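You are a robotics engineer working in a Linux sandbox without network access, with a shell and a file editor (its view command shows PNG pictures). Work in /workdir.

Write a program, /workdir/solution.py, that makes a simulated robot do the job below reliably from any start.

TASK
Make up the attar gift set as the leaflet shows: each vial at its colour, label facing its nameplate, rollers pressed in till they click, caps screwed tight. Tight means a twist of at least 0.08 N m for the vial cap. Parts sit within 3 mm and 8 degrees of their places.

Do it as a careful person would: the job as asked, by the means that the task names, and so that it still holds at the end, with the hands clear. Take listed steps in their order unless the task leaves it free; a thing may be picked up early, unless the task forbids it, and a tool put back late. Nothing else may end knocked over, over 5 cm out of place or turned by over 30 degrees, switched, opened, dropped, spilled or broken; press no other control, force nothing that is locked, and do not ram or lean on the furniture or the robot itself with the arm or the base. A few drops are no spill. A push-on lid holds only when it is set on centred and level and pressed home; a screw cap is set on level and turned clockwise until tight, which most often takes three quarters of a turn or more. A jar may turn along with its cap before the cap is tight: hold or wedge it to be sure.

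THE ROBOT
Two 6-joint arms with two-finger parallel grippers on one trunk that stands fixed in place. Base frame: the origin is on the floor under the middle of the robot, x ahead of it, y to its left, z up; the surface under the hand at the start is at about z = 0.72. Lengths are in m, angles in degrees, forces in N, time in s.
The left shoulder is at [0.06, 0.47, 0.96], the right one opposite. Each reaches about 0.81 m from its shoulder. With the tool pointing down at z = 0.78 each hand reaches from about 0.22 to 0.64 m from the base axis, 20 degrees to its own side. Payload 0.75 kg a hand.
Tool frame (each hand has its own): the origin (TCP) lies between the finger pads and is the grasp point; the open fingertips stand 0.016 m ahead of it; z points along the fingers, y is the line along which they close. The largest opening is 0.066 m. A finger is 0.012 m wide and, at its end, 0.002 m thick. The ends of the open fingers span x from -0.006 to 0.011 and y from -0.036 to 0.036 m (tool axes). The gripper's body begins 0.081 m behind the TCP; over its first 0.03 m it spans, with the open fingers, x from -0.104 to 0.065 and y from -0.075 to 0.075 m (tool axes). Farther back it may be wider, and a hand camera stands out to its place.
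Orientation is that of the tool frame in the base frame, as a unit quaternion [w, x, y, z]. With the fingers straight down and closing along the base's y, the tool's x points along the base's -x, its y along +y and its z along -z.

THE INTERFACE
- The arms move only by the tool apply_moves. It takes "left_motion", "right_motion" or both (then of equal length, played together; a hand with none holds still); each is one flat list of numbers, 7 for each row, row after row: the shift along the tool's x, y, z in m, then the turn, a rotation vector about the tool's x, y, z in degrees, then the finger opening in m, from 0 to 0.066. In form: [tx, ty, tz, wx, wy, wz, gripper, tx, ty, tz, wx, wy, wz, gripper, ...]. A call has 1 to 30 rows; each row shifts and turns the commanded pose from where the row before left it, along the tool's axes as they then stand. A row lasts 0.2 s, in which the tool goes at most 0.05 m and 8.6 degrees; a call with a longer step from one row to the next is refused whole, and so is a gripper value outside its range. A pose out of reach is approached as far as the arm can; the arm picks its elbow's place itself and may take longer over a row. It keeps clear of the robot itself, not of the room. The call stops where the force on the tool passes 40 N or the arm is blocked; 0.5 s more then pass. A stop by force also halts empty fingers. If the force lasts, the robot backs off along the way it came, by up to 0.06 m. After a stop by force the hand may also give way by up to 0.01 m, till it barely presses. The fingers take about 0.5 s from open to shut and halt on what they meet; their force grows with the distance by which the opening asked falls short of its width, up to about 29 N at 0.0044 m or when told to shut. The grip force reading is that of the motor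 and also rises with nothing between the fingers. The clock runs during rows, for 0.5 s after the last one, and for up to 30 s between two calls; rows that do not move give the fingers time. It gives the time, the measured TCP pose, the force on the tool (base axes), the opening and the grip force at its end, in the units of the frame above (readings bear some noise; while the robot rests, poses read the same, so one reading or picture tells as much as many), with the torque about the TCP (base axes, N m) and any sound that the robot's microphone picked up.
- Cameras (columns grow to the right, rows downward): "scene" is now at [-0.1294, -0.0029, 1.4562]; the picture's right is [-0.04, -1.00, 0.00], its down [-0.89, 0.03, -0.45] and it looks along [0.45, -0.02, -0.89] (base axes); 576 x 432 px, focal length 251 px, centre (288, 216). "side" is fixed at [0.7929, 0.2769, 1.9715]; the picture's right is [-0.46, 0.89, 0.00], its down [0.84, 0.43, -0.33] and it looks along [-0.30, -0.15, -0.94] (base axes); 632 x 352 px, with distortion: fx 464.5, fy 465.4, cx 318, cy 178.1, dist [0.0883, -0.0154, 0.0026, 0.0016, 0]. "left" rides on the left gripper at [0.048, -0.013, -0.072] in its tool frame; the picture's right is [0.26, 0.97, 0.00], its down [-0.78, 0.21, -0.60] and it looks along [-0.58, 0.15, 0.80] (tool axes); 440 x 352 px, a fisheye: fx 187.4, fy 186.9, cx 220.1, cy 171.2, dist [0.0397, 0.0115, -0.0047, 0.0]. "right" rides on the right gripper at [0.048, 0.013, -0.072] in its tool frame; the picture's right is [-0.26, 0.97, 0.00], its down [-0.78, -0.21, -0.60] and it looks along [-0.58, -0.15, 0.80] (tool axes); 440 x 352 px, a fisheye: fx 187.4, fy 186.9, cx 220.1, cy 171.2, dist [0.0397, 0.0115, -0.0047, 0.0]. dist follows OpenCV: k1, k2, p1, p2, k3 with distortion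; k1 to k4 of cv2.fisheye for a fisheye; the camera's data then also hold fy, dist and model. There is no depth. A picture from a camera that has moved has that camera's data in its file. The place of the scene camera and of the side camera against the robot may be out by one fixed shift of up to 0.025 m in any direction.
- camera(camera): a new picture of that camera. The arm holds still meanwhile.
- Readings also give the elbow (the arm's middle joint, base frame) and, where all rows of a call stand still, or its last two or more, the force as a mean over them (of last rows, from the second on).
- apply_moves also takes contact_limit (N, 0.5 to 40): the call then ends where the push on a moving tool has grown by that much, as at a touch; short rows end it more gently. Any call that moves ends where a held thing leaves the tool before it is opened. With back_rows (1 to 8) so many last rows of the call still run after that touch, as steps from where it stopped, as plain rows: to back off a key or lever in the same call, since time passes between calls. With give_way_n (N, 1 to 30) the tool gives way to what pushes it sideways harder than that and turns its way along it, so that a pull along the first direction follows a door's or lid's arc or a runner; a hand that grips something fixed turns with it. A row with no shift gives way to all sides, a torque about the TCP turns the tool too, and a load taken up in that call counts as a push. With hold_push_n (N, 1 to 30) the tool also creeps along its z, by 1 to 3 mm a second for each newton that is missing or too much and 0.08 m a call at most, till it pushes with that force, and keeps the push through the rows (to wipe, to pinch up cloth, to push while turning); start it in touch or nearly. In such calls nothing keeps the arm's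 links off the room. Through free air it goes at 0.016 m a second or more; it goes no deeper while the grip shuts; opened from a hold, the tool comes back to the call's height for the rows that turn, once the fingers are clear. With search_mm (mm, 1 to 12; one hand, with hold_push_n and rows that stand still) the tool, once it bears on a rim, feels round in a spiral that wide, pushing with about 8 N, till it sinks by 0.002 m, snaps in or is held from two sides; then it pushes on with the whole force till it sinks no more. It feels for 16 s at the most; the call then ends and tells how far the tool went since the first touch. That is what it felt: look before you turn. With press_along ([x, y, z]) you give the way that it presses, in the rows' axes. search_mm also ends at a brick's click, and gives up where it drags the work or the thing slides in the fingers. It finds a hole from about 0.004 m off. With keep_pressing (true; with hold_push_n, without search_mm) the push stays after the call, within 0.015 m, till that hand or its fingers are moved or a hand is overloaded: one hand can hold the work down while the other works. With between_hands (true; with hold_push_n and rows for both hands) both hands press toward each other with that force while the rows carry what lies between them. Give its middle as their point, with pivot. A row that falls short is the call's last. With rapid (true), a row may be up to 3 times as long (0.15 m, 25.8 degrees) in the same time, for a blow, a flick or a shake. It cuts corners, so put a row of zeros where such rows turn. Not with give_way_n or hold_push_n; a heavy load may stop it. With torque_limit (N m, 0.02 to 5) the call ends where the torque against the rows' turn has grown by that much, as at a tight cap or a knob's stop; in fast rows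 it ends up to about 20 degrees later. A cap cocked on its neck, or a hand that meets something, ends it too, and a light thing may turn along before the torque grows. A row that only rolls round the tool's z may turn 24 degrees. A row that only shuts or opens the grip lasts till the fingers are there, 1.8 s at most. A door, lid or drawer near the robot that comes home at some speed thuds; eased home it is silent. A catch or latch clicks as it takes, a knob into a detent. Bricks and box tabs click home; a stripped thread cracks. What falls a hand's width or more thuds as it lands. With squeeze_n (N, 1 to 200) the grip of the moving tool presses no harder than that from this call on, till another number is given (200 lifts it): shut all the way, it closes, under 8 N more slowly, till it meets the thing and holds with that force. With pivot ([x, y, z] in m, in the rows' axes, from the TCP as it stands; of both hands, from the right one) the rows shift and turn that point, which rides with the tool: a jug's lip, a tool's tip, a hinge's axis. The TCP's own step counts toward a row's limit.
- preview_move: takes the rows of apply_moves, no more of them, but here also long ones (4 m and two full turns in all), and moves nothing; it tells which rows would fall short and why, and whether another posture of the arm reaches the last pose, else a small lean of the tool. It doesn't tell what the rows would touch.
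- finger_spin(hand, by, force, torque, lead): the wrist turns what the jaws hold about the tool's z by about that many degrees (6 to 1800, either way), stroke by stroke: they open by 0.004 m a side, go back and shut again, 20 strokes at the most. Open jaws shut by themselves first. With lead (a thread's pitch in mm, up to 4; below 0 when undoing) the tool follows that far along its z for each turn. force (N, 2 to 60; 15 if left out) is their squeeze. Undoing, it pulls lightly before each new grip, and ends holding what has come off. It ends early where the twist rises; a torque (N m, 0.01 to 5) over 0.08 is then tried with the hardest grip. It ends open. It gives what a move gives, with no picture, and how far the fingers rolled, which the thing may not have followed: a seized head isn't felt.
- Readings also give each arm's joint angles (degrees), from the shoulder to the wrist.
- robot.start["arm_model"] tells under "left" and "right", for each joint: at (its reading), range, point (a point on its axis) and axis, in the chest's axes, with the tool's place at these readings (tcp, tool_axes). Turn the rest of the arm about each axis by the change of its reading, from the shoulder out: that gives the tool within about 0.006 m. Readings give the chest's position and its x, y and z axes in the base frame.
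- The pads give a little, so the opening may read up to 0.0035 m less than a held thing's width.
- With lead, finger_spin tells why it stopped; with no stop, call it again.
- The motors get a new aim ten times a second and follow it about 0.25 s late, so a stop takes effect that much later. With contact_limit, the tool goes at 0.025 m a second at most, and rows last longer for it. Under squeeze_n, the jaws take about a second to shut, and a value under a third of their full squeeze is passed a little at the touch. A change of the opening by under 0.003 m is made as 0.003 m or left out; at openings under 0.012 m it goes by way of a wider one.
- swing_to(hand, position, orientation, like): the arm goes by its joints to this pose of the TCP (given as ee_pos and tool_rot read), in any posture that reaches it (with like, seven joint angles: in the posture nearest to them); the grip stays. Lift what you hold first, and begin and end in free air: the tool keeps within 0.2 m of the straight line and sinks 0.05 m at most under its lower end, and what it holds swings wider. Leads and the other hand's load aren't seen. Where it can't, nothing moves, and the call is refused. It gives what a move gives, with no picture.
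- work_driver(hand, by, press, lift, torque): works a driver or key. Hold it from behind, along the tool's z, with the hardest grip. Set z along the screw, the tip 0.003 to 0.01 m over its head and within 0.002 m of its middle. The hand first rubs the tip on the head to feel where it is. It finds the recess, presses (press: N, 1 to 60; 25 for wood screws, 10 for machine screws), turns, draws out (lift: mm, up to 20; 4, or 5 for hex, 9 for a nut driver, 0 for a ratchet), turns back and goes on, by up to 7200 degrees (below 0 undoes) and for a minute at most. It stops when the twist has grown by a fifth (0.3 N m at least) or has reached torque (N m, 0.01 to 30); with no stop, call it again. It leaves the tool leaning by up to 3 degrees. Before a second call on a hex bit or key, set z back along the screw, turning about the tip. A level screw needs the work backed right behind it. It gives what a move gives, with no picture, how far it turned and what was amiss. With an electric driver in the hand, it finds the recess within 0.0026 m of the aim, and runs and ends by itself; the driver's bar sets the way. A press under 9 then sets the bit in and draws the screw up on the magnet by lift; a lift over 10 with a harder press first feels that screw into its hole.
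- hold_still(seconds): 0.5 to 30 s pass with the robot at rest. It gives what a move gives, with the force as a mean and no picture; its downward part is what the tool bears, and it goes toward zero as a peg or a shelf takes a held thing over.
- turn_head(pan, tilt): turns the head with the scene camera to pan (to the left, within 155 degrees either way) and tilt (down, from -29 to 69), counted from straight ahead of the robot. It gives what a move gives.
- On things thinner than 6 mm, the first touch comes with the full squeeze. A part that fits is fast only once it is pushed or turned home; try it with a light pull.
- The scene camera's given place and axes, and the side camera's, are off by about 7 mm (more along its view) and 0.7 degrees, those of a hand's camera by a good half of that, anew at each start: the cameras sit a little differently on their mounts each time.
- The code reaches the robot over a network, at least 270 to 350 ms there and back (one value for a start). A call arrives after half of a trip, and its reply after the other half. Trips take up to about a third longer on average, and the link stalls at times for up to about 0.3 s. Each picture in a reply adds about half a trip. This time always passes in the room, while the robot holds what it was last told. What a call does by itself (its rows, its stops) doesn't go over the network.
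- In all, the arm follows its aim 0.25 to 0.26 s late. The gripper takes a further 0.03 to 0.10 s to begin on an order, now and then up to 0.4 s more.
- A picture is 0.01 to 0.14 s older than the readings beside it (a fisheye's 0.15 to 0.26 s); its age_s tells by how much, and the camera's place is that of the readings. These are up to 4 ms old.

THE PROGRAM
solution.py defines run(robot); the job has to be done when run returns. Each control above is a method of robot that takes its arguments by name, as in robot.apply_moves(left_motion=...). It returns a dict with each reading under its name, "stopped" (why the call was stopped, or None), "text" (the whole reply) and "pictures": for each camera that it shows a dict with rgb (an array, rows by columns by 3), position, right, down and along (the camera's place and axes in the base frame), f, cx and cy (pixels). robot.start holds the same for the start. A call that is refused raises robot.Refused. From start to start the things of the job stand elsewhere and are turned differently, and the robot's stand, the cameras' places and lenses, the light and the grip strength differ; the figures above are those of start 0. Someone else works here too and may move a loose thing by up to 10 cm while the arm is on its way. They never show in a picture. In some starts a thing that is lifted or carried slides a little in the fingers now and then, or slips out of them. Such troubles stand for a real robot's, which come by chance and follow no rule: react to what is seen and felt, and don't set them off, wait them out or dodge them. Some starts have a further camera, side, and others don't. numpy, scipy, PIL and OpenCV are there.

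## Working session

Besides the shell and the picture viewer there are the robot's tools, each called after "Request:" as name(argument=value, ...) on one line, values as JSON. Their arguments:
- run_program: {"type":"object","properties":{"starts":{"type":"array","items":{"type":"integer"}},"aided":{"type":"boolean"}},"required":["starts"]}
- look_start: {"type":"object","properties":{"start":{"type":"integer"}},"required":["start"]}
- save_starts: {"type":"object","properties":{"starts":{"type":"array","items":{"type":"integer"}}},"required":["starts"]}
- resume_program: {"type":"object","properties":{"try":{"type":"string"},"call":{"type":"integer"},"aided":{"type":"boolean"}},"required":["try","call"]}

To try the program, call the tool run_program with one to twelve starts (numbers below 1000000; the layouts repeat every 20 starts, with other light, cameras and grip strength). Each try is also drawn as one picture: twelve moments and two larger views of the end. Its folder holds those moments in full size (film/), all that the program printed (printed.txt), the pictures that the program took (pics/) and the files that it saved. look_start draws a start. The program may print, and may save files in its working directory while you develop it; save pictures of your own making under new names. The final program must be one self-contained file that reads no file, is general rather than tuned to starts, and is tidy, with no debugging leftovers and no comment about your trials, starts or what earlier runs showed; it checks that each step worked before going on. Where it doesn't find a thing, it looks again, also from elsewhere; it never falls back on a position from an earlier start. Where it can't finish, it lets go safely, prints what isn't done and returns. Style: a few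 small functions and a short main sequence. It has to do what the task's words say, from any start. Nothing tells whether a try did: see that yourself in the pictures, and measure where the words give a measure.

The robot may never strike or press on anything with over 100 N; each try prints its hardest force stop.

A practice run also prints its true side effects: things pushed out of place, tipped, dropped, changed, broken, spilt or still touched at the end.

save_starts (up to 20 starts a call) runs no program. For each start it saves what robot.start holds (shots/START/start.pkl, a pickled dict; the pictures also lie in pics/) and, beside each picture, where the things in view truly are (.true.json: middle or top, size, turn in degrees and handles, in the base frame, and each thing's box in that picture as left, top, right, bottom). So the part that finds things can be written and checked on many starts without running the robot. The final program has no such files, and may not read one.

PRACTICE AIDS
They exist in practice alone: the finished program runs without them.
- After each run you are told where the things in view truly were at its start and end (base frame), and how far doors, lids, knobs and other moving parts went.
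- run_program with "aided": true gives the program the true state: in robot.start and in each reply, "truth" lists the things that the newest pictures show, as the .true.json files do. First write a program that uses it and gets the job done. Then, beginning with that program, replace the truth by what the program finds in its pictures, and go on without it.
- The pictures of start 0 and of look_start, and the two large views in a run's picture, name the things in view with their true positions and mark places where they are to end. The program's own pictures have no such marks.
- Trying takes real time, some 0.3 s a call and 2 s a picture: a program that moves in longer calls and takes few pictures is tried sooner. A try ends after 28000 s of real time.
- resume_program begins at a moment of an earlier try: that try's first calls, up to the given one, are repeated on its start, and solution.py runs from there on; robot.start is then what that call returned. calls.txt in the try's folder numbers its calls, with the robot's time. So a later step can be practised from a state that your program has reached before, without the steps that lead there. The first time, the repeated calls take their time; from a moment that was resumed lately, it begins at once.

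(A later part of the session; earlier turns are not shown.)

View /workdir/v/a.png

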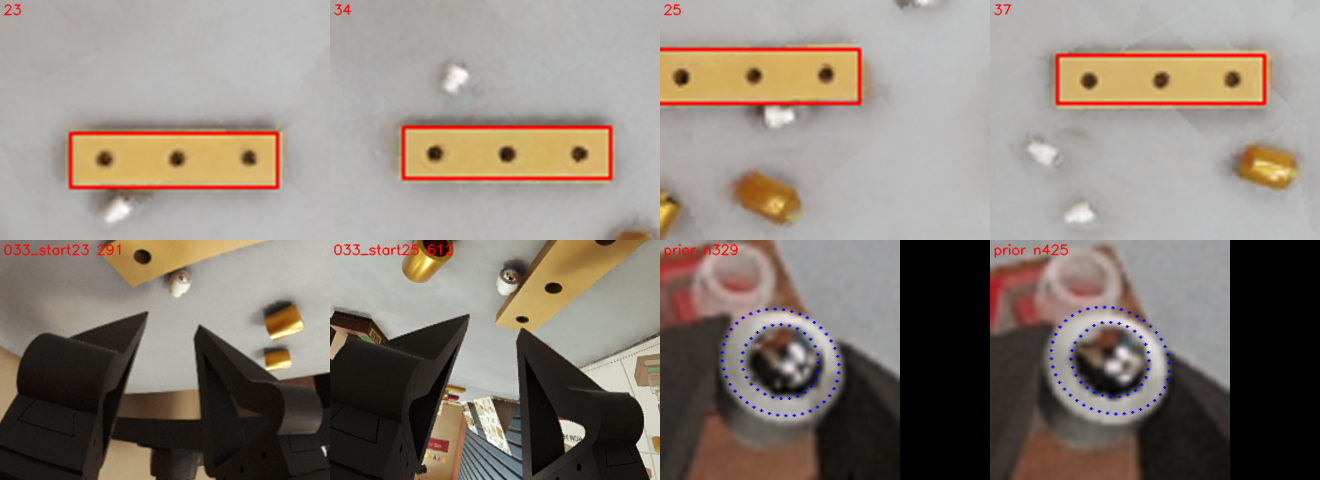

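```bash
cd /workdir && ls && wc -l src/*.py harness.py && cat build.sh && cat src/a_geometry.py src/b_camera.py
```

```text
ba.py
build.sh
cal
calls.py
cam.py
ctx.sh
dev.py
devarm.py
err.py
exp.py
exp_full.py
fits.pkl
fitstand.py
geo.py
harness.py
kin.py
layouts.py
mont.py
pics
rep.sh
runs
sheet.py
shots
show_truth.py
solution.py
src
src_016
src_022
start0
sv.py
t1.py
t10.py
t11.py
t12.py
t13.py
t14.py
t15.py
t16.py
t17.py
t18.py
t19.py
t2.py
t20.py
t21.py
t22.py
t23.py
t24.py
t25.py
t26.py
t27.py
t28.py
t29.py
t3.py
t30.py
t31.py
t32.py
t33.py
t34.py
t35.py
t36.py
t37.py
t38.py
t39.py
t4.py
t40.py
t41.py
t42.py
t5.py
t6.py
t7.py
t8.py
t9.py
tags.py
v
  137 src/a_geometry.py
  174 src/b_camera.py
  170 src/c_arm.py
  103 src/d_stand.py
   97 src/d_things.py
  155 src/e_moves.py
  211 src/f_bench.py
  147 src/g_plan.py
  152 src/h_hands.py
  225 src/i_steps.py
  177 harness.py
 1748 total
#!/bin/bash
cd /workdir
mkdir -p cal; for f in runs/*/cal_*.pkl; do [ -e "$f" ] && cp -n "$f" "cal/${f##*/cal_}"; done
for f in runs/*/ck_*.pkl; do [ -e "$f" ] && cp -n "$f" cal/; done
python - "$@" <<'PY'
import glob,sys
parts=[open(f).read().strip('\n') for f in sorted(glob.glob('src/[a-y]_*.py'))]
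parts+=[open(f).read().strip('\n') for f in sys.argv[1:]]
open('solution.py','w').write('\n\n\n'.join(parts)+'\n')
PY
python -c "import solution"
"""Makes up the attar gift set: vials into the stand, rollers into the vials, caps screwed on."""
import itertools
from dataclasses import dataclass

import cv2
import numpy as np
from scipy.optimize import least_squares
from scipy.spatial.transform import Rotation
from scipy.stats import theilslopes

# ---------------------------------------------------------------- geometry and kinematics
MM, DEG = 0.001, np.pi / 180
UP = np.array([0.0, 0.0, 1.0])
TABLE = 0.72
SHOULDER = {"left": np.array([0.06, 0.47, 0.96]), "right": np.array([0.06, -0.47, 0.96])}
UPPER_ARM, ARM_BEND, FOREARM, HAND = np.hypot(0.3, 0.06), np.arctan2(0.06, 0.3), 0.3, 0.1997
JOINT_MIN = np.array([-120, -95, 30, -165, 13, -169]) * DEG
JOINT_MAX = np.array([120, 65, 170, 165, 120, 169]) * DEG


def rot_y(a):
    return np.array([[np.cos(a), 0, np.sin(a)], [0, 1, 0], [-np.sin(a), 0, np.cos(a)]])


def rot_z(a):
    return np.array([[np.cos(a), -np.sin(a), 0], [np.sin(a), np.cos(a), 0], [0, 0, 1]])


def pose(position=(0, 0, 0), rotation=np.eye(3)):
    result = np.eye(4)
    result[:3, :3], result[:3, 3] = rotation, position
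    return result


def level_pose(x, y, yaw, z=0.0):
    return pose((x, y, z), rot_z(yaw))


def inverse(T):
    return pose(-T[:3, :3].T @ T[:3, 3], T[:3, :3].T)


def apply(T, points):
    return np.asarray(points) @ T[:3, :3].T + T[:3, 3]


def shifted(T, shift):
    return pose(T[:3, 3] + shift, T[:3, :3])


def from_vector(v):
    """Pose from a shift and a rotation vector."""
    return pose(v[:3], cv2.Rodrigues(np.array(v[3:6], float))[0])


def turned(T, pivot, turn):
    """A pose turned about a point by a rotation vector."""
    return from_vector(np.r_[pivot, turn]) @ pose(-pivot) @ T


def to_vector(T):
    return np.r_[T[:3, 3], Rotation.from_matrix(T[:3, :3]).as_rotvec()]


def unit(v):
    return v / np.maximum(np.linalg.norm(v, axis=-1, keepdims=True), 1e-12)


def wrap(angle, period=2 * np.pi):
    return (angle + period / 2) % period - period / 2


def heading(v):
    return np.arctan2(v[1], v[0])


def leaning(position, azimuth, lean, camera_above=False):
    """Tool pose that points down, leaning toward an azimuth, with the fingers closing level."""
    return pose(position, rot_z(azimuth) @ rot_y(np.pi - lean) @ rot_z(np.pi * camera_above))


def chain(hand, q):
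    """The elbow, the wrist, the joint axes and the tool pose at joint angles q."""
    turret = rot_z(q[0])
    elbow = SHOULDER[hand] + UPPER_ARM * (turret @ rot_y(q[1] + ARM_BEND))[:, 2]
    forearm = turret @ rot_y(q[1] + q[2]) @ rot_z(q[3])
    wrist = elbow + FOREARM * forearm[:, 2]
    tool = forearm @ rot_y(q[4]) @ rot_z(q[5])
    axes = np.array([UP, turret[:, 1], turret[:, 1], forearm[:, 2], forearm[:, 1], tool[:, 2]])
    return elbow, wrist, axes, pose(wrist + HAND * tool[:, 2], tool)


def forward(hand, q):
    return chain(hand, q)[3]


def jacobian(hand, q):
    elbow, wrist, axes, tool = chain(hand, q)
    origins = np.array([SHOULDER[hand], SHOULDER[hand], elbow, wrist, wrist, wrist])
    return np.hstack([np.cross(axes, tool[:3, 3] - origins), axes]).T


def solve_joints(hand, T):
    """Joint angles for a tool pose, or None where it is out of reach."""
    wrist = T[:3, 3] - HAND * T[:3, 2] - SHOULDER[hand]
    cosine = (wrist @ wrist - UPPER_ARM ** 2 - FOREARM ** 2) / (2 * UPPER_ARM * FOREARM)
    if abs(cosine) > 1:
        return None
    bend = np.arccos(cosine)
    lift = (np.arctan2(np.hypot(wrist[0], wrist[1]), wrist[2])
            - np.arctan2(FOREARM * np.sin(bend), UPPER_ARM + FOREARM * cosine))
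    W = (rot_z(heading(wrist)) @ rot_y(lift + bend)).T @ T[:3, :3]
    return np.array([heading(wrist), lift - ARM_BEND, bend + ARM_BEND, np.arctan2(W[1, 2], W[0, 2]),
                     np.arccos(np.clip(W[2, 2], -1, 1)), np.arctan2(W[2, 1], -W[2, 0])])


def reachable(hand, T, slack=0.0):
    """Joint angles for a pose that lies well within the joints' ranges, or None."""
    q = solve_joints(hand, T)
    return q if q is not None and (q > JOINT_MIN - slack).all() and (q < JOINT_MAX + slack).all() else None


def read_pose(reply, hand):
    rotation = Rotation.from_quat(np.roll(reply[hand + "_tool_rot"], -1))
    return pose(reply[hand + "_ee_pos"], rotation.as_matrix())


def read_joints(reply, hand):
    """The joint readings, with their rounding made up from the finer reading of the tool's pose."""
    q = np.delete(reply[hand + "_joint angles"], 2) * DEG
    if hand == "left":
        q *= [-1, 1, 1, -1, 1, -1]
    read, model = read_pose(reply, hand), forward(hand, q)
    gap = np.r_[read[:3, 3] - model[:3, 3], to_vector(read @ inverse(model))[3:]]
    J, noise = jacobian(hand, q), np.diag(np.repeat([0.1 * MM, 0.1 * DEG], 3) ** 2)
    return q + J.T @ np.linalg.solve(J @ J.T + noise / (0.035 * DEG) ** 2, gap)


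# ---------------------------------------------------------------- pictures and outline fitting
class Picture:
    """A hand camera's picture in linear light, scaled so that the table top reads (1, 1, 1)."""

    def __init__(self, shot, camera_pose):
        self.pose = camera_pose
        self.focal = np.array([shot["f"], shot["fy"]])
        self.centre = np.array([shot["cx"], shot["cy"]])
        self.lens = np.r_[shot["dist"][::-1], 1.0]
        light = (shot["rgb"].astype(np.float32) / 255) ** 2.2
        grid = np.mgrid[0.26:0.6:0.008, -0.36:0.44:0.008, TABLE:TABLE + 1:2].reshape(3, -1).T
        seen = self.sample(light, grid)
        seen = seen[(seen.min(1) > 0.06) & (seen.min(1) > 0.4 * seen.max(1))]
        self.light = light / (np.median(seen, 0) if len(seen) > 30 else np.float32(0.45))
        smooth = cv2.GaussianBlur(self.light, (0, 0), 1)
        black = (smooth.max(2) < 0.3) & (smooth.max(2) < 1.7 * smooth.min(2) + 0.012)
        _, label, stats, _ = cv2.connectedComponentsWithStats(black.astype(np.uint8))
        robot = (stats[:, cv2.CC_STAT_AREA] > 2000)[label] & black
        self.free = 1 - cv2.dilate(robot.astype(np.uint8), np.ones((5, 5))).astype(np.float32)

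    @property
    def eye(self):
        return self.pose[:3, 3]

    def pixels(self, points):
        local = apply(inverse(self.pose), points)
        radius = np.maximum(np.hypot(local[..., 0], local[..., 1]), 1e-9)
        angle = np.arctan2(radius, local[..., 2])
        scale = angle * np.polyval(self.lens, np.minimum(angle, 1.5) ** 2) / radius
        return local[..., :2] * scale[..., None] * self.focal + self.centre

    def rays(self, pixels):
        flat = (np.asarray(pixels, float) - self.centre) / self.focal
        angle = bent = np.maximum(np.linalg.norm(flat, axis=-1, keepdims=True), 1e-9)
        for _ in range(6):
            angle = bent / np.polyval(self.lens, angle ** 2)
        return np.concatenate([flat * np.sin(angle) / bent, np.cos(angle)], -1) @ self.pose[:3, :3].T

    def on_level(self, pixels, height):
        rays = self.rays(pixels)
        return self.eye + rays * ((height - self.eye[2]) / np.minimum(rays[..., 2:], -1e-3))

    def sample(self, image, points):
        return lookup(image, self.pixels(points))


def lookup(image, pixels, how=cv2.INTER_LINEAR):
    """Values of an image at any array of pixel positions; zero outside it."""
    flat = pixels.reshape(-1, 2).astype(np.float32)
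    padded = np.pad(flat, ((0, -len(flat) % 512 + 512), (0, 0))).reshape(-1, 512, 2)
    values = cv2.remap(image, padded, None, how).reshape((-1,) + image.shape[2:])
    return values[:len(flat)].reshape(pixels.shape[:-1] + image.shape[2:])


def box(x, y, z):
    """Corners of a box whose ranges are given in mm."""
    return np.array([[a, b, c] for a in x for b in y for c in z]) * MM


def lattice(x, y, z, spacing):
    """Points that fill a box whose ranges are given in mm."""
    spans = [np.linspace(a, b, int(np.ceil(abs(b - a) / spacing)) + 1) for a, b in (x, y, z)]
    return np.stack(np.meshgrid(*spans), -1).reshape(-1, 3) * MM


def lathe(*rings):
    """Points on circles about z, each given as (radius, z) in mm."""
    a = np.linspace(0, 2 * np.pi, 36, endpoint=False)
    return np.vstack([np.c_[r * np.cos(a), r * np.sin(a), np.full(36, z)] for r, z in rings]) * MM


def silhouette(corners, eye):
    """Those corners of a convex body that make its outline from the eye, clockwise as seen."""
    along = unit(corners.mean(0) - eye)
    right = unit(np.cross(along, np.eye(3)[np.argmin(abs(along))]))
    rays = corners - eye
    flat = np.c_[rays @ right, rays @ np.cross(along, right)] / np.maximum(rays @ along, 1e-3)[:, None]
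    return corners[cv2.convexHull((flat * 1000).astype(np.float32), returnPoints=False)[:, 0]]


def covered(points, corners, eye, margin=0.0):
    """Which points lie within a convex body's outline, widened by an angle."""
    ring = silhouette(corners, eye) - eye
    inward = unit(np.cross(ring, np.roll(ring, -1, 0)))
    return (unit(points - eye) @ inward.T).min(-1) > -margin


def outline(corners, eye, spacing=0.011):
    """Points and directions along a convex body's outline, about two pixels apart."""
    ring = silhouette(corners, eye)
    step = np.roll(ring, -1, 0) - ring
    length = np.linalg.norm(unit(ring + step - eye) - unit(ring - eye), axis=1)
    ends = np.cumsum(length)
    at = np.linspace(0, ends[-1], max(int(ends[-1] / spacing), 8), endpoint=False) + 0.1 * spacing
    side = np.minimum(np.searchsorted(ends, at), len(ring) - 1)
    share = 1 - (ends[side] - at) / np.maximum(length[side], 1e-9)
    return ring[side] + share[:, None] * step[side], unit(step[side])


def model_edges(pieces, eye, blockers=()):
    """Visible outline points of a model: (corners, colour step going out, solid) for each piece."""
    rows = []
    for corners, step, solid in pieces:
        points, along = outline(corners, eye)
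        keep = np.ones(len(points), bool)
        for other in [p[0] for p in pieces if solid and p[2] and p[0] is not corners] + list(blockers):
            keep &= ~covered(points, other, eye, 0.004)
        rows.append(np.c_[points, along, np.tile(step, (len(points), 1))][keep])
    return np.split(np.vstack(rows), 3, axis=1)


def find_edges(picture, at, tangent, step, reach):
    """For each pixel of an outline: the nearest fitting edge, its normal, whether found, whether in view."""
    normal = np.c_[tangent[:, 1], -tangent[:, 0]]
    offsets = np.arange(-reach - 1, reach + 1.01, 0.25)
    line = at[:, None] + offsets[:, None] * normal[:, None]
    profile = sum(lookup(picture.light, line + k * tangent[:, None], cv2.INTER_CUBIC) for k in (-1, 0, 1)) / 3
    change, offsets = profile[:, 6:] - profile[:, :-6], offsets[3:-3]
    signed = (change * unit(step)[:, None]).sum(2)
    slope = np.where(step.any(1)[:, None], signed, np.linalg.norm(change, axis=2))
    contrast = slope / (profile[:, 3:-3].mean(2) + 0.15)
    free = lookup(picture.free, line)[:, 3:-3] > 0.99
    best = np.argmax(np.minimum(contrast, 0.5 + 0.3 * contrast) * free * np.exp(-0.5 * (offsets / reach) ** 2), 1)
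    row = np.arange(len(at))
    for _ in range(4):
        best = np.clip(best, 1, len(offsets) - 2)
        best = best + np.argmax([slope[row, best + k] for k in (-1, 0, 1)], 0) - 1
    best = np.clip(best, 1, len(offsets) - 2)
    before, peak, after = (slope[row, best + k] for k in (-1, 0, 1))
    offset = offsets[best] + 0.125 * (before - after) / np.minimum(before - 2 * peak + after, -1e-9)
    in_view = free[:, len(offsets) // 2]
    found = in_view & free[row, best] & (peak >= np.maximum(before, after)) & (contrast[row, best] > 0.07)
    return at + offset[:, None] * normal, normal, found, in_view


@dataclass
class Fit:
    pose: np.ndarray
    score: float
    count: int
    information: np.ndarray


def fit_outline(pictures, pieces, start, sigma, reaches=(6, 4, 3, 2, 2), blockers=()):
    """Moves a model until its outline lies on the pictures' edges.

    sigma is how far the start may be off, in mm and degrees along the model's axes.
    Of several pictures, each may slide by about a pixel.
    """
    slide = [1.0 if len(pictures) > 1 else 0.001] * (2 * len(pictures))
    prior = np.diag(1 / np.r_[np.array(sigma) * np.repeat([MM, DEG], 3), slide] ** 2)
    T, slides = start, np.zeros((len(pictures), 2))
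    for reach in reaches:
        slopes, misses, visible = [], [], 0
        for k, picture in enumerate(pictures):
            local = inverse(T)
            points, along, step = model_edges(pieces, apply(local, picture.eye), [apply(local, b) for b in blockers])
            moved = [picture.pixels(apply(T @ from_vector(v), points)) + slides[k] for v in np.eye(7, 6) * 1e-5]
            tangent = unit(picture.pixels(apply(T, points + 1e-4 * along)) + slides[k] - moved[6])
            edge, normal, found, in_view = find_edges(picture, moved[6], tangent, step, reach)
            gaps = np.array([((edge - m) * normal).sum(1)[found] for m in moved]).T
            slopes.append(np.c_[(gaps[:, 6:] - gaps[:, :6]) / 1e-5, np.kron(np.eye(len(pictures))[k], normal[found])])
            misses.append(gaps[:, 6])
            visible += in_view.sum()
        slopes, misses, change = np.vstack(slopes), np.concatenate(misses), np.zeros(len(prior))
        drift = np.r_[to_vector(inverse(start) @ T), slides.ravel()]
        for scale in reach * np.array([1, 0.5, 0.3, 0.2, 0.2]):
            weight = 1 / (1 + ((misses - slopes @ change) / scale) ** 2) / (0.3 * reach) ** 2
            information = slopes.T @ (weight[:, None] * slopes)
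            change = np.linalg.solve(information + prior, slopes.T @ (weight * misses) - prior @ drift)
        T, slides, misses = T @ from_vector(change), slides + change[6:].reshape(-1, 2), misses - slopes @ change
    count = int((abs(misses) < 0.7).sum())
    return Fit(T, count / max(visible, 1), count, information[:6, :6])
```

```bash
cd /workdir && cat src/c_arm.py src/d_stand.py src/d_things.py src/e_moves.py
```

```text
# ---------------------------------------------------------------- one arm
STICTION = np.array([0.15, 0.85, 0.3, 0.15, 0.2, 0.15]) * DEG
TRUST, WIDENING = np.array([0.6, 0.9, 0.6, 0.5, 0.4, 0.5]), np.array([0.2, 0.35, 0.3, 0.1, 0.1, 0.1])
LEAST_TURN = np.array([0.04, 0.08, 0.1, 0.08, 0.06, 0.2]) * DEG
STIFFNESS = np.array([70, 260, 225, 30, 90, 10])
OPEN = 0.066
STRIDE = 0.004


class Trouble(Exception):
    """A step did not work."""


class Arm:
    """An arm with soft, sticking joints whose readings are off by constant angles."""

    def __init__(self, robot, hand):
        self.robot, self.hand, self.reply = robot, hand, robot.start
        self.offset, self.mount, self.mount_error = np.zeros(6), None, np.zeros(6)
        self.command, self.sag, self.stiction = self.readings, np.zeros(6), STICTION.copy()
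        self.opening, self.sounds = OPEN, ""
        self.part, self.held = None, None

    @property
    def readings(self):
        return read_joints(self.reply, self.hand)

    @property
    def joints(self):
        return self.readings + self.offset

    @property
    def tool(self):
        return forward(self.hand, self.joints)

    @property
    def gap(self):
        return self.reply[self.hand + "_opening"]

    def look(self):
        shot = self.robot.camera(camera=self.hand)["pictures"][self.hand]
        if self.mount is None:
            axes = Rotation.from_matrix(np.column_stack([shot["right"], shot["down"], shot["along"]]))
            self.mount = inverse(forward(self.hand, self.readings)) @ pose(shot["position"], axes.as_matrix())
        return Picture(shot, self.tool @ self.mount @ from_vector(self.mount_error))

    def rows(self, start, end, stride):
        count = 1
        while True:
            poses = [forward(self.hand, q) for q in np.linspace(start, end, count + 1)]
            steps = np.array([to_vector(inverse(a) @ b) for a, b in zip(poses, poses[1:])])
            size = max(np.linalg.norm(steps[:, :3], axis=1).max() / stride,
                       np.linalg.norm(steps[:, 3:], axis=1).max() / (8 * DEG), abs(end - start).max() / count / 0.2)
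            if size <= 1:
                return [[*step[:3], *(step[3:] / DEG), self.opening] for step in steps]
            count = int(np.ceil(count * size))

    def send(self, rows, **options):
        for first in range(0, len(rows), 30):
            motion = [float(value) for row in rows[first:first + 30] for value in row]
            self.reply = self.robot.apply_moves(**{self.hand + "_motion": motion}, **options)
            self.sounds += self.reply["text"].partition("heard:")[2]
            if self.reply["stopped"] or "out of reach" in self.reply["text"]:
                self.command = self.readings + (0 if self.reply["stopped"] else self.sag)
                return False
        return True

    def play(self, commands, stride=0.035, **options):
        """Plays joint commands as rows."""
        commands = [self.command] + list(commands)
        self.command = commands[-1]
        return self.send([row for a, b in zip(commands, commands[1:]) for row in self.rows(a, b, stride)], **options)

    def follow(self, path, stride=0.035, touching=False):
        """Leads the true joints along a path, with each command ahead by the joint's sag and stiction."""
        start = last = self.joints
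        commands, way = [], np.zeros(6)
        for q in path:
            before, way = way, np.sign(q - last) * (abs(q - last) > 0.5 * LEAST_TURN)
            lead = self.sag + way * self.stiction - self.offset
            if (way != before)[1:3].any() and abs(q - last).max() > 1.5 * DEG:
                commands.append(last + lead)
            commands.append(q + lead)
            last = q
        done = self.play(commands, stride)
        if done and not touching:
            self.learn(way, self.joints - start)
        return done

    def learn(self, way, moved):
        """Updates each joint's sag and stiction from how far it trails its command."""
        trail = self.command - self.readings - self.sag
        surplus = trail - np.where(way != 0, way * self.stiction, np.clip(trail, -self.stiction, self.stiction))
        surplus = np.clip(surplus, -1.5 * DEG, 1.5 * DEG)
        if abs(moved).max() > 5 * DEG:
            self.sag += 0.8 * surplus
            return
        stuck = (way != 0) & (abs(moved) < 0.06 * DEG)
        surplus = (surplus + stuck * way * 0.1 * self.stiction) * TRUST
        self.sag += surplus * (1 - WIDENING)
        self.stiction = np.clip(self.stiction + way * surplus * WIDENING, 0.7 * STICTION, 1.5 * STICTION)

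    def line(self, target, stride=0.012, touching=False):
        """Moves the tool straight to a pose."""
        start = self.tool
        shift, turn = target[:3, 3] - start[:3, 3], to_vector(inverse(start) @ target) * [0, 0, 0, 1, 1, 1]
        count = int(max(np.linalg.norm(shift) / 0.02, np.linalg.norm(turn) / (6 * DEG))) + 1
        path = [self.solve(shifted(start @ from_vector(turn * k / count), shift * k / count))
                for k in range(1, count + 1)]
        return self.follow(path, stride, touching)

    def solve(self, target):
        q = reachable(self.hand, target, 5 * DEG)
        if q is None:
            raise Trouble("a pose is out of reach")
        return q

    def miss(self, target, point=(0, 0, 0)):
        """How far a point of the tool, and its orientation, are from where the target pose has them."""
        tool = self.tool
        return np.r_[apply(target, point) - apply(tool, point), to_vector(target @ inverse(tool))[3:]]

    def settle(self, target, point=(0, 0, 0), level=0.6 * MM, height=1.2 * MM, angle=1 * DEG, tries=12):
        """Nudges the joints until a point of the tool is in place; the wrist stands in for stuck joints."""
        weight = 1 / np.array([level, level, height, angle, angle, angle])
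        for _ in range(tries):
            miss = self.miss(target, point) * weight
            if max(np.hypot(*miss[:2]), abs(miss[2]), np.linalg.norm(miss[3:])) < 1:
                return True
            J = jacobian(self.hand, self.joints)
            J[:3] += np.cross(J[3:].T, self.tool[:3, :3] @ point).T
            J, best = J * weight[:, None], (np.inf, None)
            for free in itertools.product((0, 1), repeat=6):
                step = np.linalg.lstsq(J * free, miss, rcond=None)[0]
                cost = np.sum((J @ step - miss) ** 2) + np.dot([0.15, 0.5, 0.6, 0.1, 0.1, 0.05], free)
                if any(free) and cost < best[0] and (abs(step) >= LEAST_TURN * free).all():
                    best = cost, step
            if best[1] is None or not self.follow([self.joints + best[1]]):
                break
        return False

    def glide(self, *shifts):
        """Shifts the command without any turn, giving way: the kind of move that the arm repeats exactly."""
        start, rows = forward(self.hand, self.command), []
        gain = jacobian(self.hand, self.joints)[:3] @ np.linalg.inv(jacobian(self.hand, self.command))[:, :3]
        shifts = np.linalg.solve(gain, np.transpose(shifts)).T
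        for shift in shifts:
            count = int(np.linalg.norm(shift) / STRIDE) + 1
            rows += [[*(shift @ start[:3, :3] / count), 0, 0, 0, self.opening]] * count
        self.command = solve_joints(self.hand, shifted(start, shifts.sum(0)))
        return self.send(rows, give_way_n=30)

    def push(self, force):
        """Adds a downward force by leading each joint as far as its share of the load deflects it."""
        lead = jacobian(self.hand, self.joints)[2] * -force / STIFFNESS
        return self.play([self.command + lead] * 2, 0.005)

    def relax(self):
        self.play([self.readings + self.sag])

    def twist(self, angle, torque):
        """Rolls the tool slowly, until the twist against it has grown to the torque; returns how far it got."""
        start = self.readings[5]
        self.command = self.command + [0, 0, 0, 0, 0, angle]
        self.send([[0, 0, 0, 0, 0, angle / DEG / 30, self.opening]] * 30, torque_limit=torque)
        return self.readings[5] - start

    def grip(self, opening, squeeze=200):
        self.opening = opening
        self.send([[0] * 6 + [opening]], squeeze_n=squeeze)
# ---------------------------------------------------------------- the stand, and calibration on it
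STAND_TOP = TABLE + 0.024
POCKET_X = {"rose": -56, "jasmine": 0, "khus": 56}
WOOD = np.array([0.6, 0.24, 0.11])
PLATE = {"rose": np.array([1.3, 0.03, 0.03]), "jasmine": np.array([1.7, 1.3, 0.1]), "khus": np.array([0.2, 0.7, 0.25])}
ANY = np.zeros(3)
STAND = ([(box((-88, 88), (-35.8, 35.8), (0,)), ANY, False)]
         + [(box((x - 12.7, x + 12.7), (-12.7, 12.7), (0,)), ANY, False) for x in POCKET_X.values()]
         + [(box((x - 16.15, x + 16.15), (-32, -17.8), (0.6,)), WOOD - PLATE[name], False)
            for name, x in POCKET_X.items()])


def top_view(picture, image, centre, half, height, cell):
    """An image laid out on a level, with x down the rows and y along the columns."""
    span = np.arange(-half, half, cell)
    x, y = np.meshgrid(centre[0] + span, centre[1] + span, indexing="ij")
    return picture.sample(image, np.dstack([x, y, np.full_like(x, height)]))


def stand_likeness(light):
    """How much pixels look like the stand at all, and like its red, yellow and green plate."""
    red, green, blue = np.moveaxis(light + 0.02, -1, 0)
    rose = (red > 0.6) & (green < 0.13 * red)
    jasmine = (green > 0.8) & (red > green) & (blue < 0.3 * green)
    khus = green > 1.2 * red
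    wood = (red > 1.6 * green) & (red > 2.2 * blue) & (red < 1.4)
    return np.dstack([wood | rose | jasmine | khus, rose, jasmine, khus]).astype(np.float32)


def match_stand(picture, centre, half, yaws):
    """The stand's rough pose, from a template laid over the picture's top view."""
    cell = 0.003
    likeness = stand_likeness(picture.light)
    likeness[..., 0] = (2 * likeness[..., 0] - 1) * picture.free
    view = top_view(picture, likeness, centre, half + 0.105, STAND_TOP, cell)
    grid, best = np.mgrid[-35:36, -35:36].transpose(1, 2, 0) * cell / MM, (-np.inf, None)
    for yaw in yaws:
        x, y = np.moveaxis(grid @ rot_z(yaw)[:2, :2], -1, 0)
        body = 1.5 * ((abs(x) < 88) & (abs(y) < 37)) - 0.5 * ((abs(x) < 104) & (abs(y) < 56))
        plates = [2.0 * ((abs(x - at) < 20) & (abs(y + 25) < 12)) for at in POCKET_X.values()]
        template = np.dstack([body] + plates).astype(np.float32)
        _, score, _, (column, row) = cv2.minMaxLoc(cv2.matchTemplate(view, template, cv2.TM_CCORR))
        if score > best[0]:
            position = np.r_[centre[:2] + np.array([row, column]) * cell - half, STAND_TOP]
            best = score, pose(position, rot_z(yaw))
    return best[1]


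def search_stand(picture, centre, half, yaws):
    """The best outline fit of the stand near a place, where the camera's pose is only roughly known."""
    rough = match_stand(picture, centre, half, yaws)
    fits = [fit_outline([picture], STAND, rough @ from_vector([0, 0, z, 0, 0, 0]), (10, 10, 15, 4, 4, 5),
                        (6, 5, 4, 3, 2, 2)) for z in (-0.012, 0, 0.012)]
    return max(fits, key=lambda fit: fit.count)


@dataclass
class View:
    arm: Arm
    readings: np.ndarray
    picture: Picture
    stand: np.ndarray = None
    weight: np.ndarray = None
    error: float = np.inf

    def take(self, fit):
        """Keeps a good fit as the stand's pose against the camera."""
        good = fit.score > 0.6 and fit.count > 80
        self.stand = inverse(self.picture.pose) @ fit.pose if good else None
        floor = np.diag(np.repeat([0.35 * MM, 0.12 * DEG], 3) ** 2)
        self.weight = np.linalg.cholesky(np.linalg.inv(9 * np.linalg.pinv(fit.information) + floor)).T
        return good

    def camera(self):
        arm = self.arm
        return forward(arm.hand, self.readings + arm.offset) @ arm.mount @ from_vector(arm.mount_error)

    def misfit(self, stand):
        return self.weight @ to_vector(inverse(self.camera() @ self.stand) @ stand)


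def adjust(arms, views, stand):
    """Sets the joint offsets and camera mounts so that all views agree; returns the stand's pose."""
    spread = np.r_[[2 * DEG] * 6, [4 * MM] * 3, [0.5 * DEG] * 3, 3 * MM, 3 * MM, 1 * DEG]
    spread = np.r_[np.tile(spread, len(arms)), 0.1, 0.1, 0.5]

    def unpack(x):
        middle, seen = stand @ level_pose(*(x * spread)[-3:]), {}
        for arm, values in zip(arms, (x * spread)[:-3].reshape(-1, 15)):
            arm.offset, arm.mount_error, seen[arm] = values[:6], values[6:12], middle @ level_pose(*values[12:])
        return middle, seen

    def misfits(x):
        seen = unpack(x)[1]
        gaps = np.array([view.misfit(seen[view.arm]) for view in views if view.stand is not None])
        return np.r_[(gaps / (1 + (gaps ** 2).sum(1, keepdims=True) / 9) ** 0.25).ravel(), x]

    start = np.r_[np.concatenate([np.r_[arm.offset, arm.mount_error, 0, 0, 0] for arm in arms]), 0, 0, 0] / spread
    middle, seen = unpack(least_squares(misfits, start, max_nfev=25).x)
    for view in views:
        view.picture.pose = view.camera()
        view.error = np.inf if view.stand is None else np.linalg.norm(view.misfit(seen[view.arm]))
    return middle
# ---------------------------------------------------------------- the loose parts
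@dataclass(eq=False)
class Kind:
    """A part's model, with the origin at its bottom and z toward its top.

    rests are the ways it can lie on a level; twins are the poses in which its outline is the same.
    A mark, which is seen from the side that mark_side points to, tells the twins apart.
    """
    name: str
    pieces: list
    radius: float
    length: float
    rests: dict
    twins: list
    mark_side: np.ndarray = None

    @property
    def hull(self):
        return np.vstack([corners[::3] for corners, _, _ in self.pieces] + [lathe((self.radius / MM, 0))[::6]])


def lying(radius, middle, tilt=0.0):
    return pose((0, 0, radius), rot_y((90 - tilt) * DEG)) @ pose((0, 0, -middle))


def vial_kind(name, colour):
    core = np.vstack([box((-9.5, 9.5), (-8.7, 8.7), (6.5, 43.5)), box((-8.7, 8.7), (-9.5, 9.5), (6.5, 43.5))])
    pieces = [(core, 1 - np.array(colour), True), (lathe((7.3, 50), (7.3, 60)), DARKER, True)]
    return Kind(name, pieces, 0.012, 0.060, {"upright": pose(), "lying": lying(0.012, 0.025)},
                [level_pose(0, 0, k * np.pi / 2) for k in range(4)], np.array([0, -1, 0]))


DARKER = -np.ones(3)
VIALS = [vial_kind("rose", (1, 0.1, 0.11)), vial_kind("jasmine", (1, 0.8, 0.1)), vial_kind("khus", (0.2, 1, 0.4))]
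BALL = lathe((4.7, 16.3), (4.26, 18.3), (3, 19.9), (1.2, 20.85))
ROLLER = Kind("roller", [(lathe((4.1, 0), (4.9, 8)), DARKER, True), (lathe((7.1, 8), (7.1, 17)), DARKER, True),
                         (BALL, ANY, True)], 0.007, 0.021,
              {"lying": lying(0.007, 0.010), "tipped": lying(0.00725, 0.010, 19), "upright": pose()}, [pose()])
CAP = Kind("cap", [(lathe((11.2, 0), (11.2, 27), (10.05, 30)), np.array([-0.3, 0, 1]), True)], 0.0112, 0.030,
           {"lying": lying(0.0112, 0.015), "upright": pose()}, [pose(), pose((0, 0, 0.030), rot_y(np.pi))], -UP)


STAND_POINTS = lattice((-88, 88), (-36, 36), (-24, -24), 12)
STAND_KIND = Kind("stand", [(STAND_POINTS, ANY, True)], 0, 0, {}, [])
ROLLER_TOP = [(lathe((7.2, 17)), DARKER, False), (BALL, -DARKER, False)]
CAP_TOP = [(lathe((10.05, 30)), ANY, False)]
NECK = [(lathe((7.3, 0)), DARKER, False), (lathe((5.2, 0)), -DARKER, False)]


@dataclass(eq=False)
class Part:
    kind: Kind
    pose: np.ndarray
    score: float = 1.0

    @property
    def middle(self):
        return apply(self.pose, (0, 0, self.kind.length / 2))


def fit_resting(pictures, kind, rest, start, yaw_sigma=20):
    """Fits a part that rests on a level; start is a level pose under it."""
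    pieces = [(apply(rest, corners), step, solid) for corners, step, solid in kind.pieces]
    fit = fit_outline(pictures, pieces, start, (4, 4, 0.6, 0.1, 0.1, yaw_sigma), (5, 3, 2, 2, 2))
    return Part(kind, fit.pose @ rest, fit.score)


def fit_anyhow(pictures, kind, spot, level=TABLE):
    """Fits of a part in all the ways it may rest near a spot, the best first."""
    parts = []
    for name, rest in kind.rests.items():
        span = (90 if kind in VIALS else 1) if name == "upright" else (180 if kind is CAP else 360)
        parts += [fit_resting(pictures, kind, rest, level_pose(*spot[:2], yaw * DEG, level)) for yaw in range(0, span, 30)]
    return sorted(parts, key=lambda part: -part.score)


def alike(a, b):
    """Whether two fits of a part mean the same pose, but for its twins."""
    axes = slice(0, 3) if a.kind in VIALS else slice(2, 3)
    return any(((a.pose @ twin)[:3, axes] * b.pose[:3, axes]).sum(0).min() > 0.88 for twin in a.kind.twins)


def mark_seen(picture, kind, T):
    """From 1, where a picture shows the label's print or the cap's mouth where the pose T has it, to -1; 0 out of view."""
    if kind is ROLLER:
        return 0.0
    patch = apply(T, lathe((2, 0), (4.5, 0)) if kind is CAP else lattice((-7, 7), (-12, -12), (21, 42), 0.5))
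    sight = picture.eye - patch.mean(0)
    facing = unit(sight) @ T[:3, :3] @ kind.mark_side
    if facing < 0.34 or np.linalg.norm(sight) > 0.23 or picture.sample(picture.free, patch).min() < 0.99:
        return 0.0
    light = picture.sample(picture.light, patch)
    if kind is CAP:
        return np.clip((0.25 - np.median(light[:, 0])) / 0.15, -1, 1)
    face = np.log(np.maximum(light.mean(1), 0) + 0.02).reshape(29, -1)
    lines = cv2.GaussianBlur(face, (0, 0), 1, sigmaY=2.5) - cv2.GaussianBlur(face, (0, 0), 4, sigmaY=2.5)
    return np.clip(2 * np.log(np.median(abs(lines)) / (0.053 * facing) + 0.01), -1, 1)
# ---------------------------------------------------------------- keeping clear of things
# Slices of one finger: z, the x range and the y range, in mm.
FINGER = np.vstack([lattice((x0, x1), (y0, y1), (z, z), 7) for z, x0, x1, y0, y1 in (
    (16, -3, 8, 0, 2), (12, -4, 9, 0, 3), (6, -5, 10, 0, 5.5), (0, -7, 12, 1, 8), (-8, -11, 14, 1, 12),
    (-18, -15, 16, 2, 16), (-30, -20, 19, 4, 22), (-42, -25, 24, 5, 25), (-54, -27, 38, 5, 27), (-68, -27, 42, 5, 28))])
PALM = np.vstack([lattice((-30, 40), (-75, 75), (-81, -111), 30), lattice((-104, 65), (-35, 35), (-81, -141), 35),
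                  lattice((-35, 35), (-35, 35), (-170, -230), 35), lattice((40, 65), (-30, 30), (-68, -68), 30)])


def finger_points(opening):
    finger = FINGER + [0, opening / 2, 0]
    return np.vstack([finger, finger * [1, -1, 1]])


def block(T, x, y, z, rounding=0):
    """An obstacle: a box whose ranges are given in mm in the frame T."""
    ranges = np.array([x, y, z]) * MM
    return inverse(T @ pose(ranges.mean(1))), (ranges[:, 1] - ranges[:, 0]) / 2 - rounding * MM, rounding * MM


def clearance(points, blocks):
    """The least distance from the points to the obstacles; below zero within one."""
    least = np.inf
    for into, half, rounding in blocks:
        beyond = abs(apply(into, points)) - half
        distance = np.linalg.norm(np.maximum(beyond, 0), axis=-1) + np.minimum(beyond.max(-1), 0) - rounding
        least = np.minimum(least, distance.min(-1))
    return least


def slab(height):
    return block(pose((0, 0, TABLE)), (-999, 1999), (-1999, 1999), (-999, height))


def leaflet_block(x, yaw=0.0, y=(-999, 999)):
    return block(level_pose(x, 0, yaw, TABLE) @ pose(rotation=rot_y(25 * DEG)), (0, 300), y, (-99, 310))


PLATFORM = block(pose((0, 0, TABLE)), (-999, 190), (-999, 999), (-99, 115))
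UNEXPLORED = (slab(95), PLATFORM, leaflet_block(0.62))


def body_points(hand, q):
    elbow, wrist, _, tool = chain(hand, q)
    return np.vstack([apply(tool, PALM), np.linspace(wrist, elbow, 8) - 0.035 * UP])


def arm_points(arm, q):
    carried = finger_points(max(arm.opening, arm.gap))
    if arm.part:
        carried = np.vstack([carried, apply(arm.held, arm.part.kind.hull)])
    return np.vstack([body_points(arm.hand, q), apply(forward(arm.hand, q), carried)])


def travel(arm, target, blocks=UNEXPLORED):
    """Goes by the joints to a pose in free air, rising on the way as far as needed."""
    start, goal = arm.joints, arm.solve(target)

    def room(a, b):
        count = int(abs(b - a).max() / (5 * DEG)) + 3
        return clearance(np.vstack([arm_points(arm, q) for q in np.linspace(a, b, count)]), blocks)

    needed = min(room(start, start), room(goal, goal), 0.016) - 0.003
    for rise in np.array([0, 2.5, 5, 8, 12, 17, 23, 32]) * DEG:
        path = [start, start - [0, rise, 0, 0, 0, 0], goal - [0, rise, 0, 0, 0, 0], goal]
        if room(path[1], path[2]) > needed:
            break
    if not arm.follow(path[1:] if rise else [goal]):
        raise Trouble("the arm was stopped on its way")


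def viewpoint(arm, target, distance, rotation, aside=0.18):
    """The tool pose with that orientation whose camera sees the target clear of the fingers."""
    eye = np.array([0.048, -0.013 if arm.hand == "left" else 0.013, -0.072])
    return pose(target - rotation @ (eye + distance * unit(np.array([-aside, 0, 1]))), rotation)


def viewpoints(arm, target, distances):
    """All reachable poses for looking at a target from above, with their joint angles."""
    outward, found = heading(target - SHOULDER[arm.hand]), []
    for distance, aside, turn, lean, roll in itertools.product(
            distances, (0.15, 0.4), range(-160, 181, 20), range(0, 61, 15), range(6)):
        rotation = leaning(target, outward + turn * DEG, lean * DEG)[:3, :3] @ rot_z(roll * np.pi / 3)
        if (rotation @ unit(np.array([-aside, 0, 1])))[2] < -0.6 and (lean or 0 <= turn < 60):
            T = viewpoint(arm, target, distance, rotation, aside)
            found.append((T, reachable(arm.hand, T)))
    return [(T, q) for T, q in found if q is not None]


def look_at(arm, target, distances, blocks, dislike):
    """A picture of a target from the clear viewpoint whose line of sight is disliked least."""
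    def cost(option):
        T, q = option
        return dislike(unit(apply(T, arm.mount[:3, 3]) - target)) + 0.15 * np.linalg.norm((q - now) * [1, 1, 1, 1, 1, 0.4])

    now = arm.joints
    for T, q in sorted(viewpoints(arm, target, distances), key=cost):
        if clearance(arm_points(arm, q), blocks) > 0.015:
            travel(arm, T, blocks)
            return arm.look()
    raise Trouble("there is no place to look from")


def park(arm):
    place = leaning(SHOULDER[arm.hand] + [0.34, 0, 0.02], 0, 0)
    if np.linalg.norm(arm.tool[:3, 3] - place[:3, 3]) > 0.03:
        travel(arm, place)


# ---------------------------------------------------------------- calibration
def find_stand(arm):
    """Looks for the stand from above, from several places if need be."""
    for x, y, turn in ((0.46, 0, 0), (0.40, 0.08, 20), (0.50, 0, -15), (0.36, -0.05, 0)):
        middle = np.array([x, y, STAND_TOP])
        rotation = leaning(middle, heading(middle - SHOULDER[arm.hand]) + turn * DEG, 25 * DEG)[:3, :3]
        travel(arm, viewpoint(arm, middle, 0.27, rotation))
        fit = search_stand(arm.look(), middle, 0.18, np.arange(0, 360, 4) * DEG)
        if fit.score > 0.6 and fit.count > 80:
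            return level_pose(*fit.pose[:2, 3], heading(fit.pose[:, 0]), STAND_TOP)
    raise Trouble("the stand was not found")


def varied(options, count):
    """So many viewpoints whose postures differ most, in an order that is short to travel."""
    features = np.array([np.r_[2 * q[:5], np.cos(q[5]), np.sin(q[5])] for _, q in options])
    chosen = [int(np.argmin(np.linalg.norm(features - features.mean(0), axis=1)))]
    while len(chosen) < count:
        chosen.append(int(np.argmax(np.linalg.norm(features[:, None] - features[chosen], axis=2).min(1))))
    return [options[i][0] for i in sorted(chosen, key=lambda i: options[i][1][5])]


def calibrate(arms):
    """Learns where each hand truly is from many looks at the stand; returns the stand's pose."""
    for _ in range(3):
        views = []
        for arm in arms[::-1]:
            park(arm)
        for count, arm in enumerate(arms, 1):
            stand = find_stand(arm)
            options = [(T, q) for T, q in viewpoints(arm, stand[:3, 3], (0.19, 0.22))
                       if clearance(arm_points(arm, q), UNEXPLORED) > 0.025]
            for T in varied(options, 9):
                travel(arm, T)
                views.append(View(arm, arm.readings, arm.look()))
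                views[-1].take(search_stand(views[-1].picture, stand[:3, 3], 0.045,
                                            heading(stand[:, 0]) + np.arange(-10, 11, 2) * DEG))
                if any(view.stand is not None for view in views):
                    stand = adjust(arms[:count], views, stand)
            park(arm)
        for view in views:
            view.take(fit_outline([view.picture], STAND, stand, (3, 3, 3, 2, 2, 2), (4, 3, 2, 2)))
        stand = adjust(arms, views, stand)
        if all(sum(view.error < 4 for view in views if view.arm is arm) >= 7 for arm in arms):
            return stand, views
    raise Trouble("the hand cameras could not be calibrated")
```

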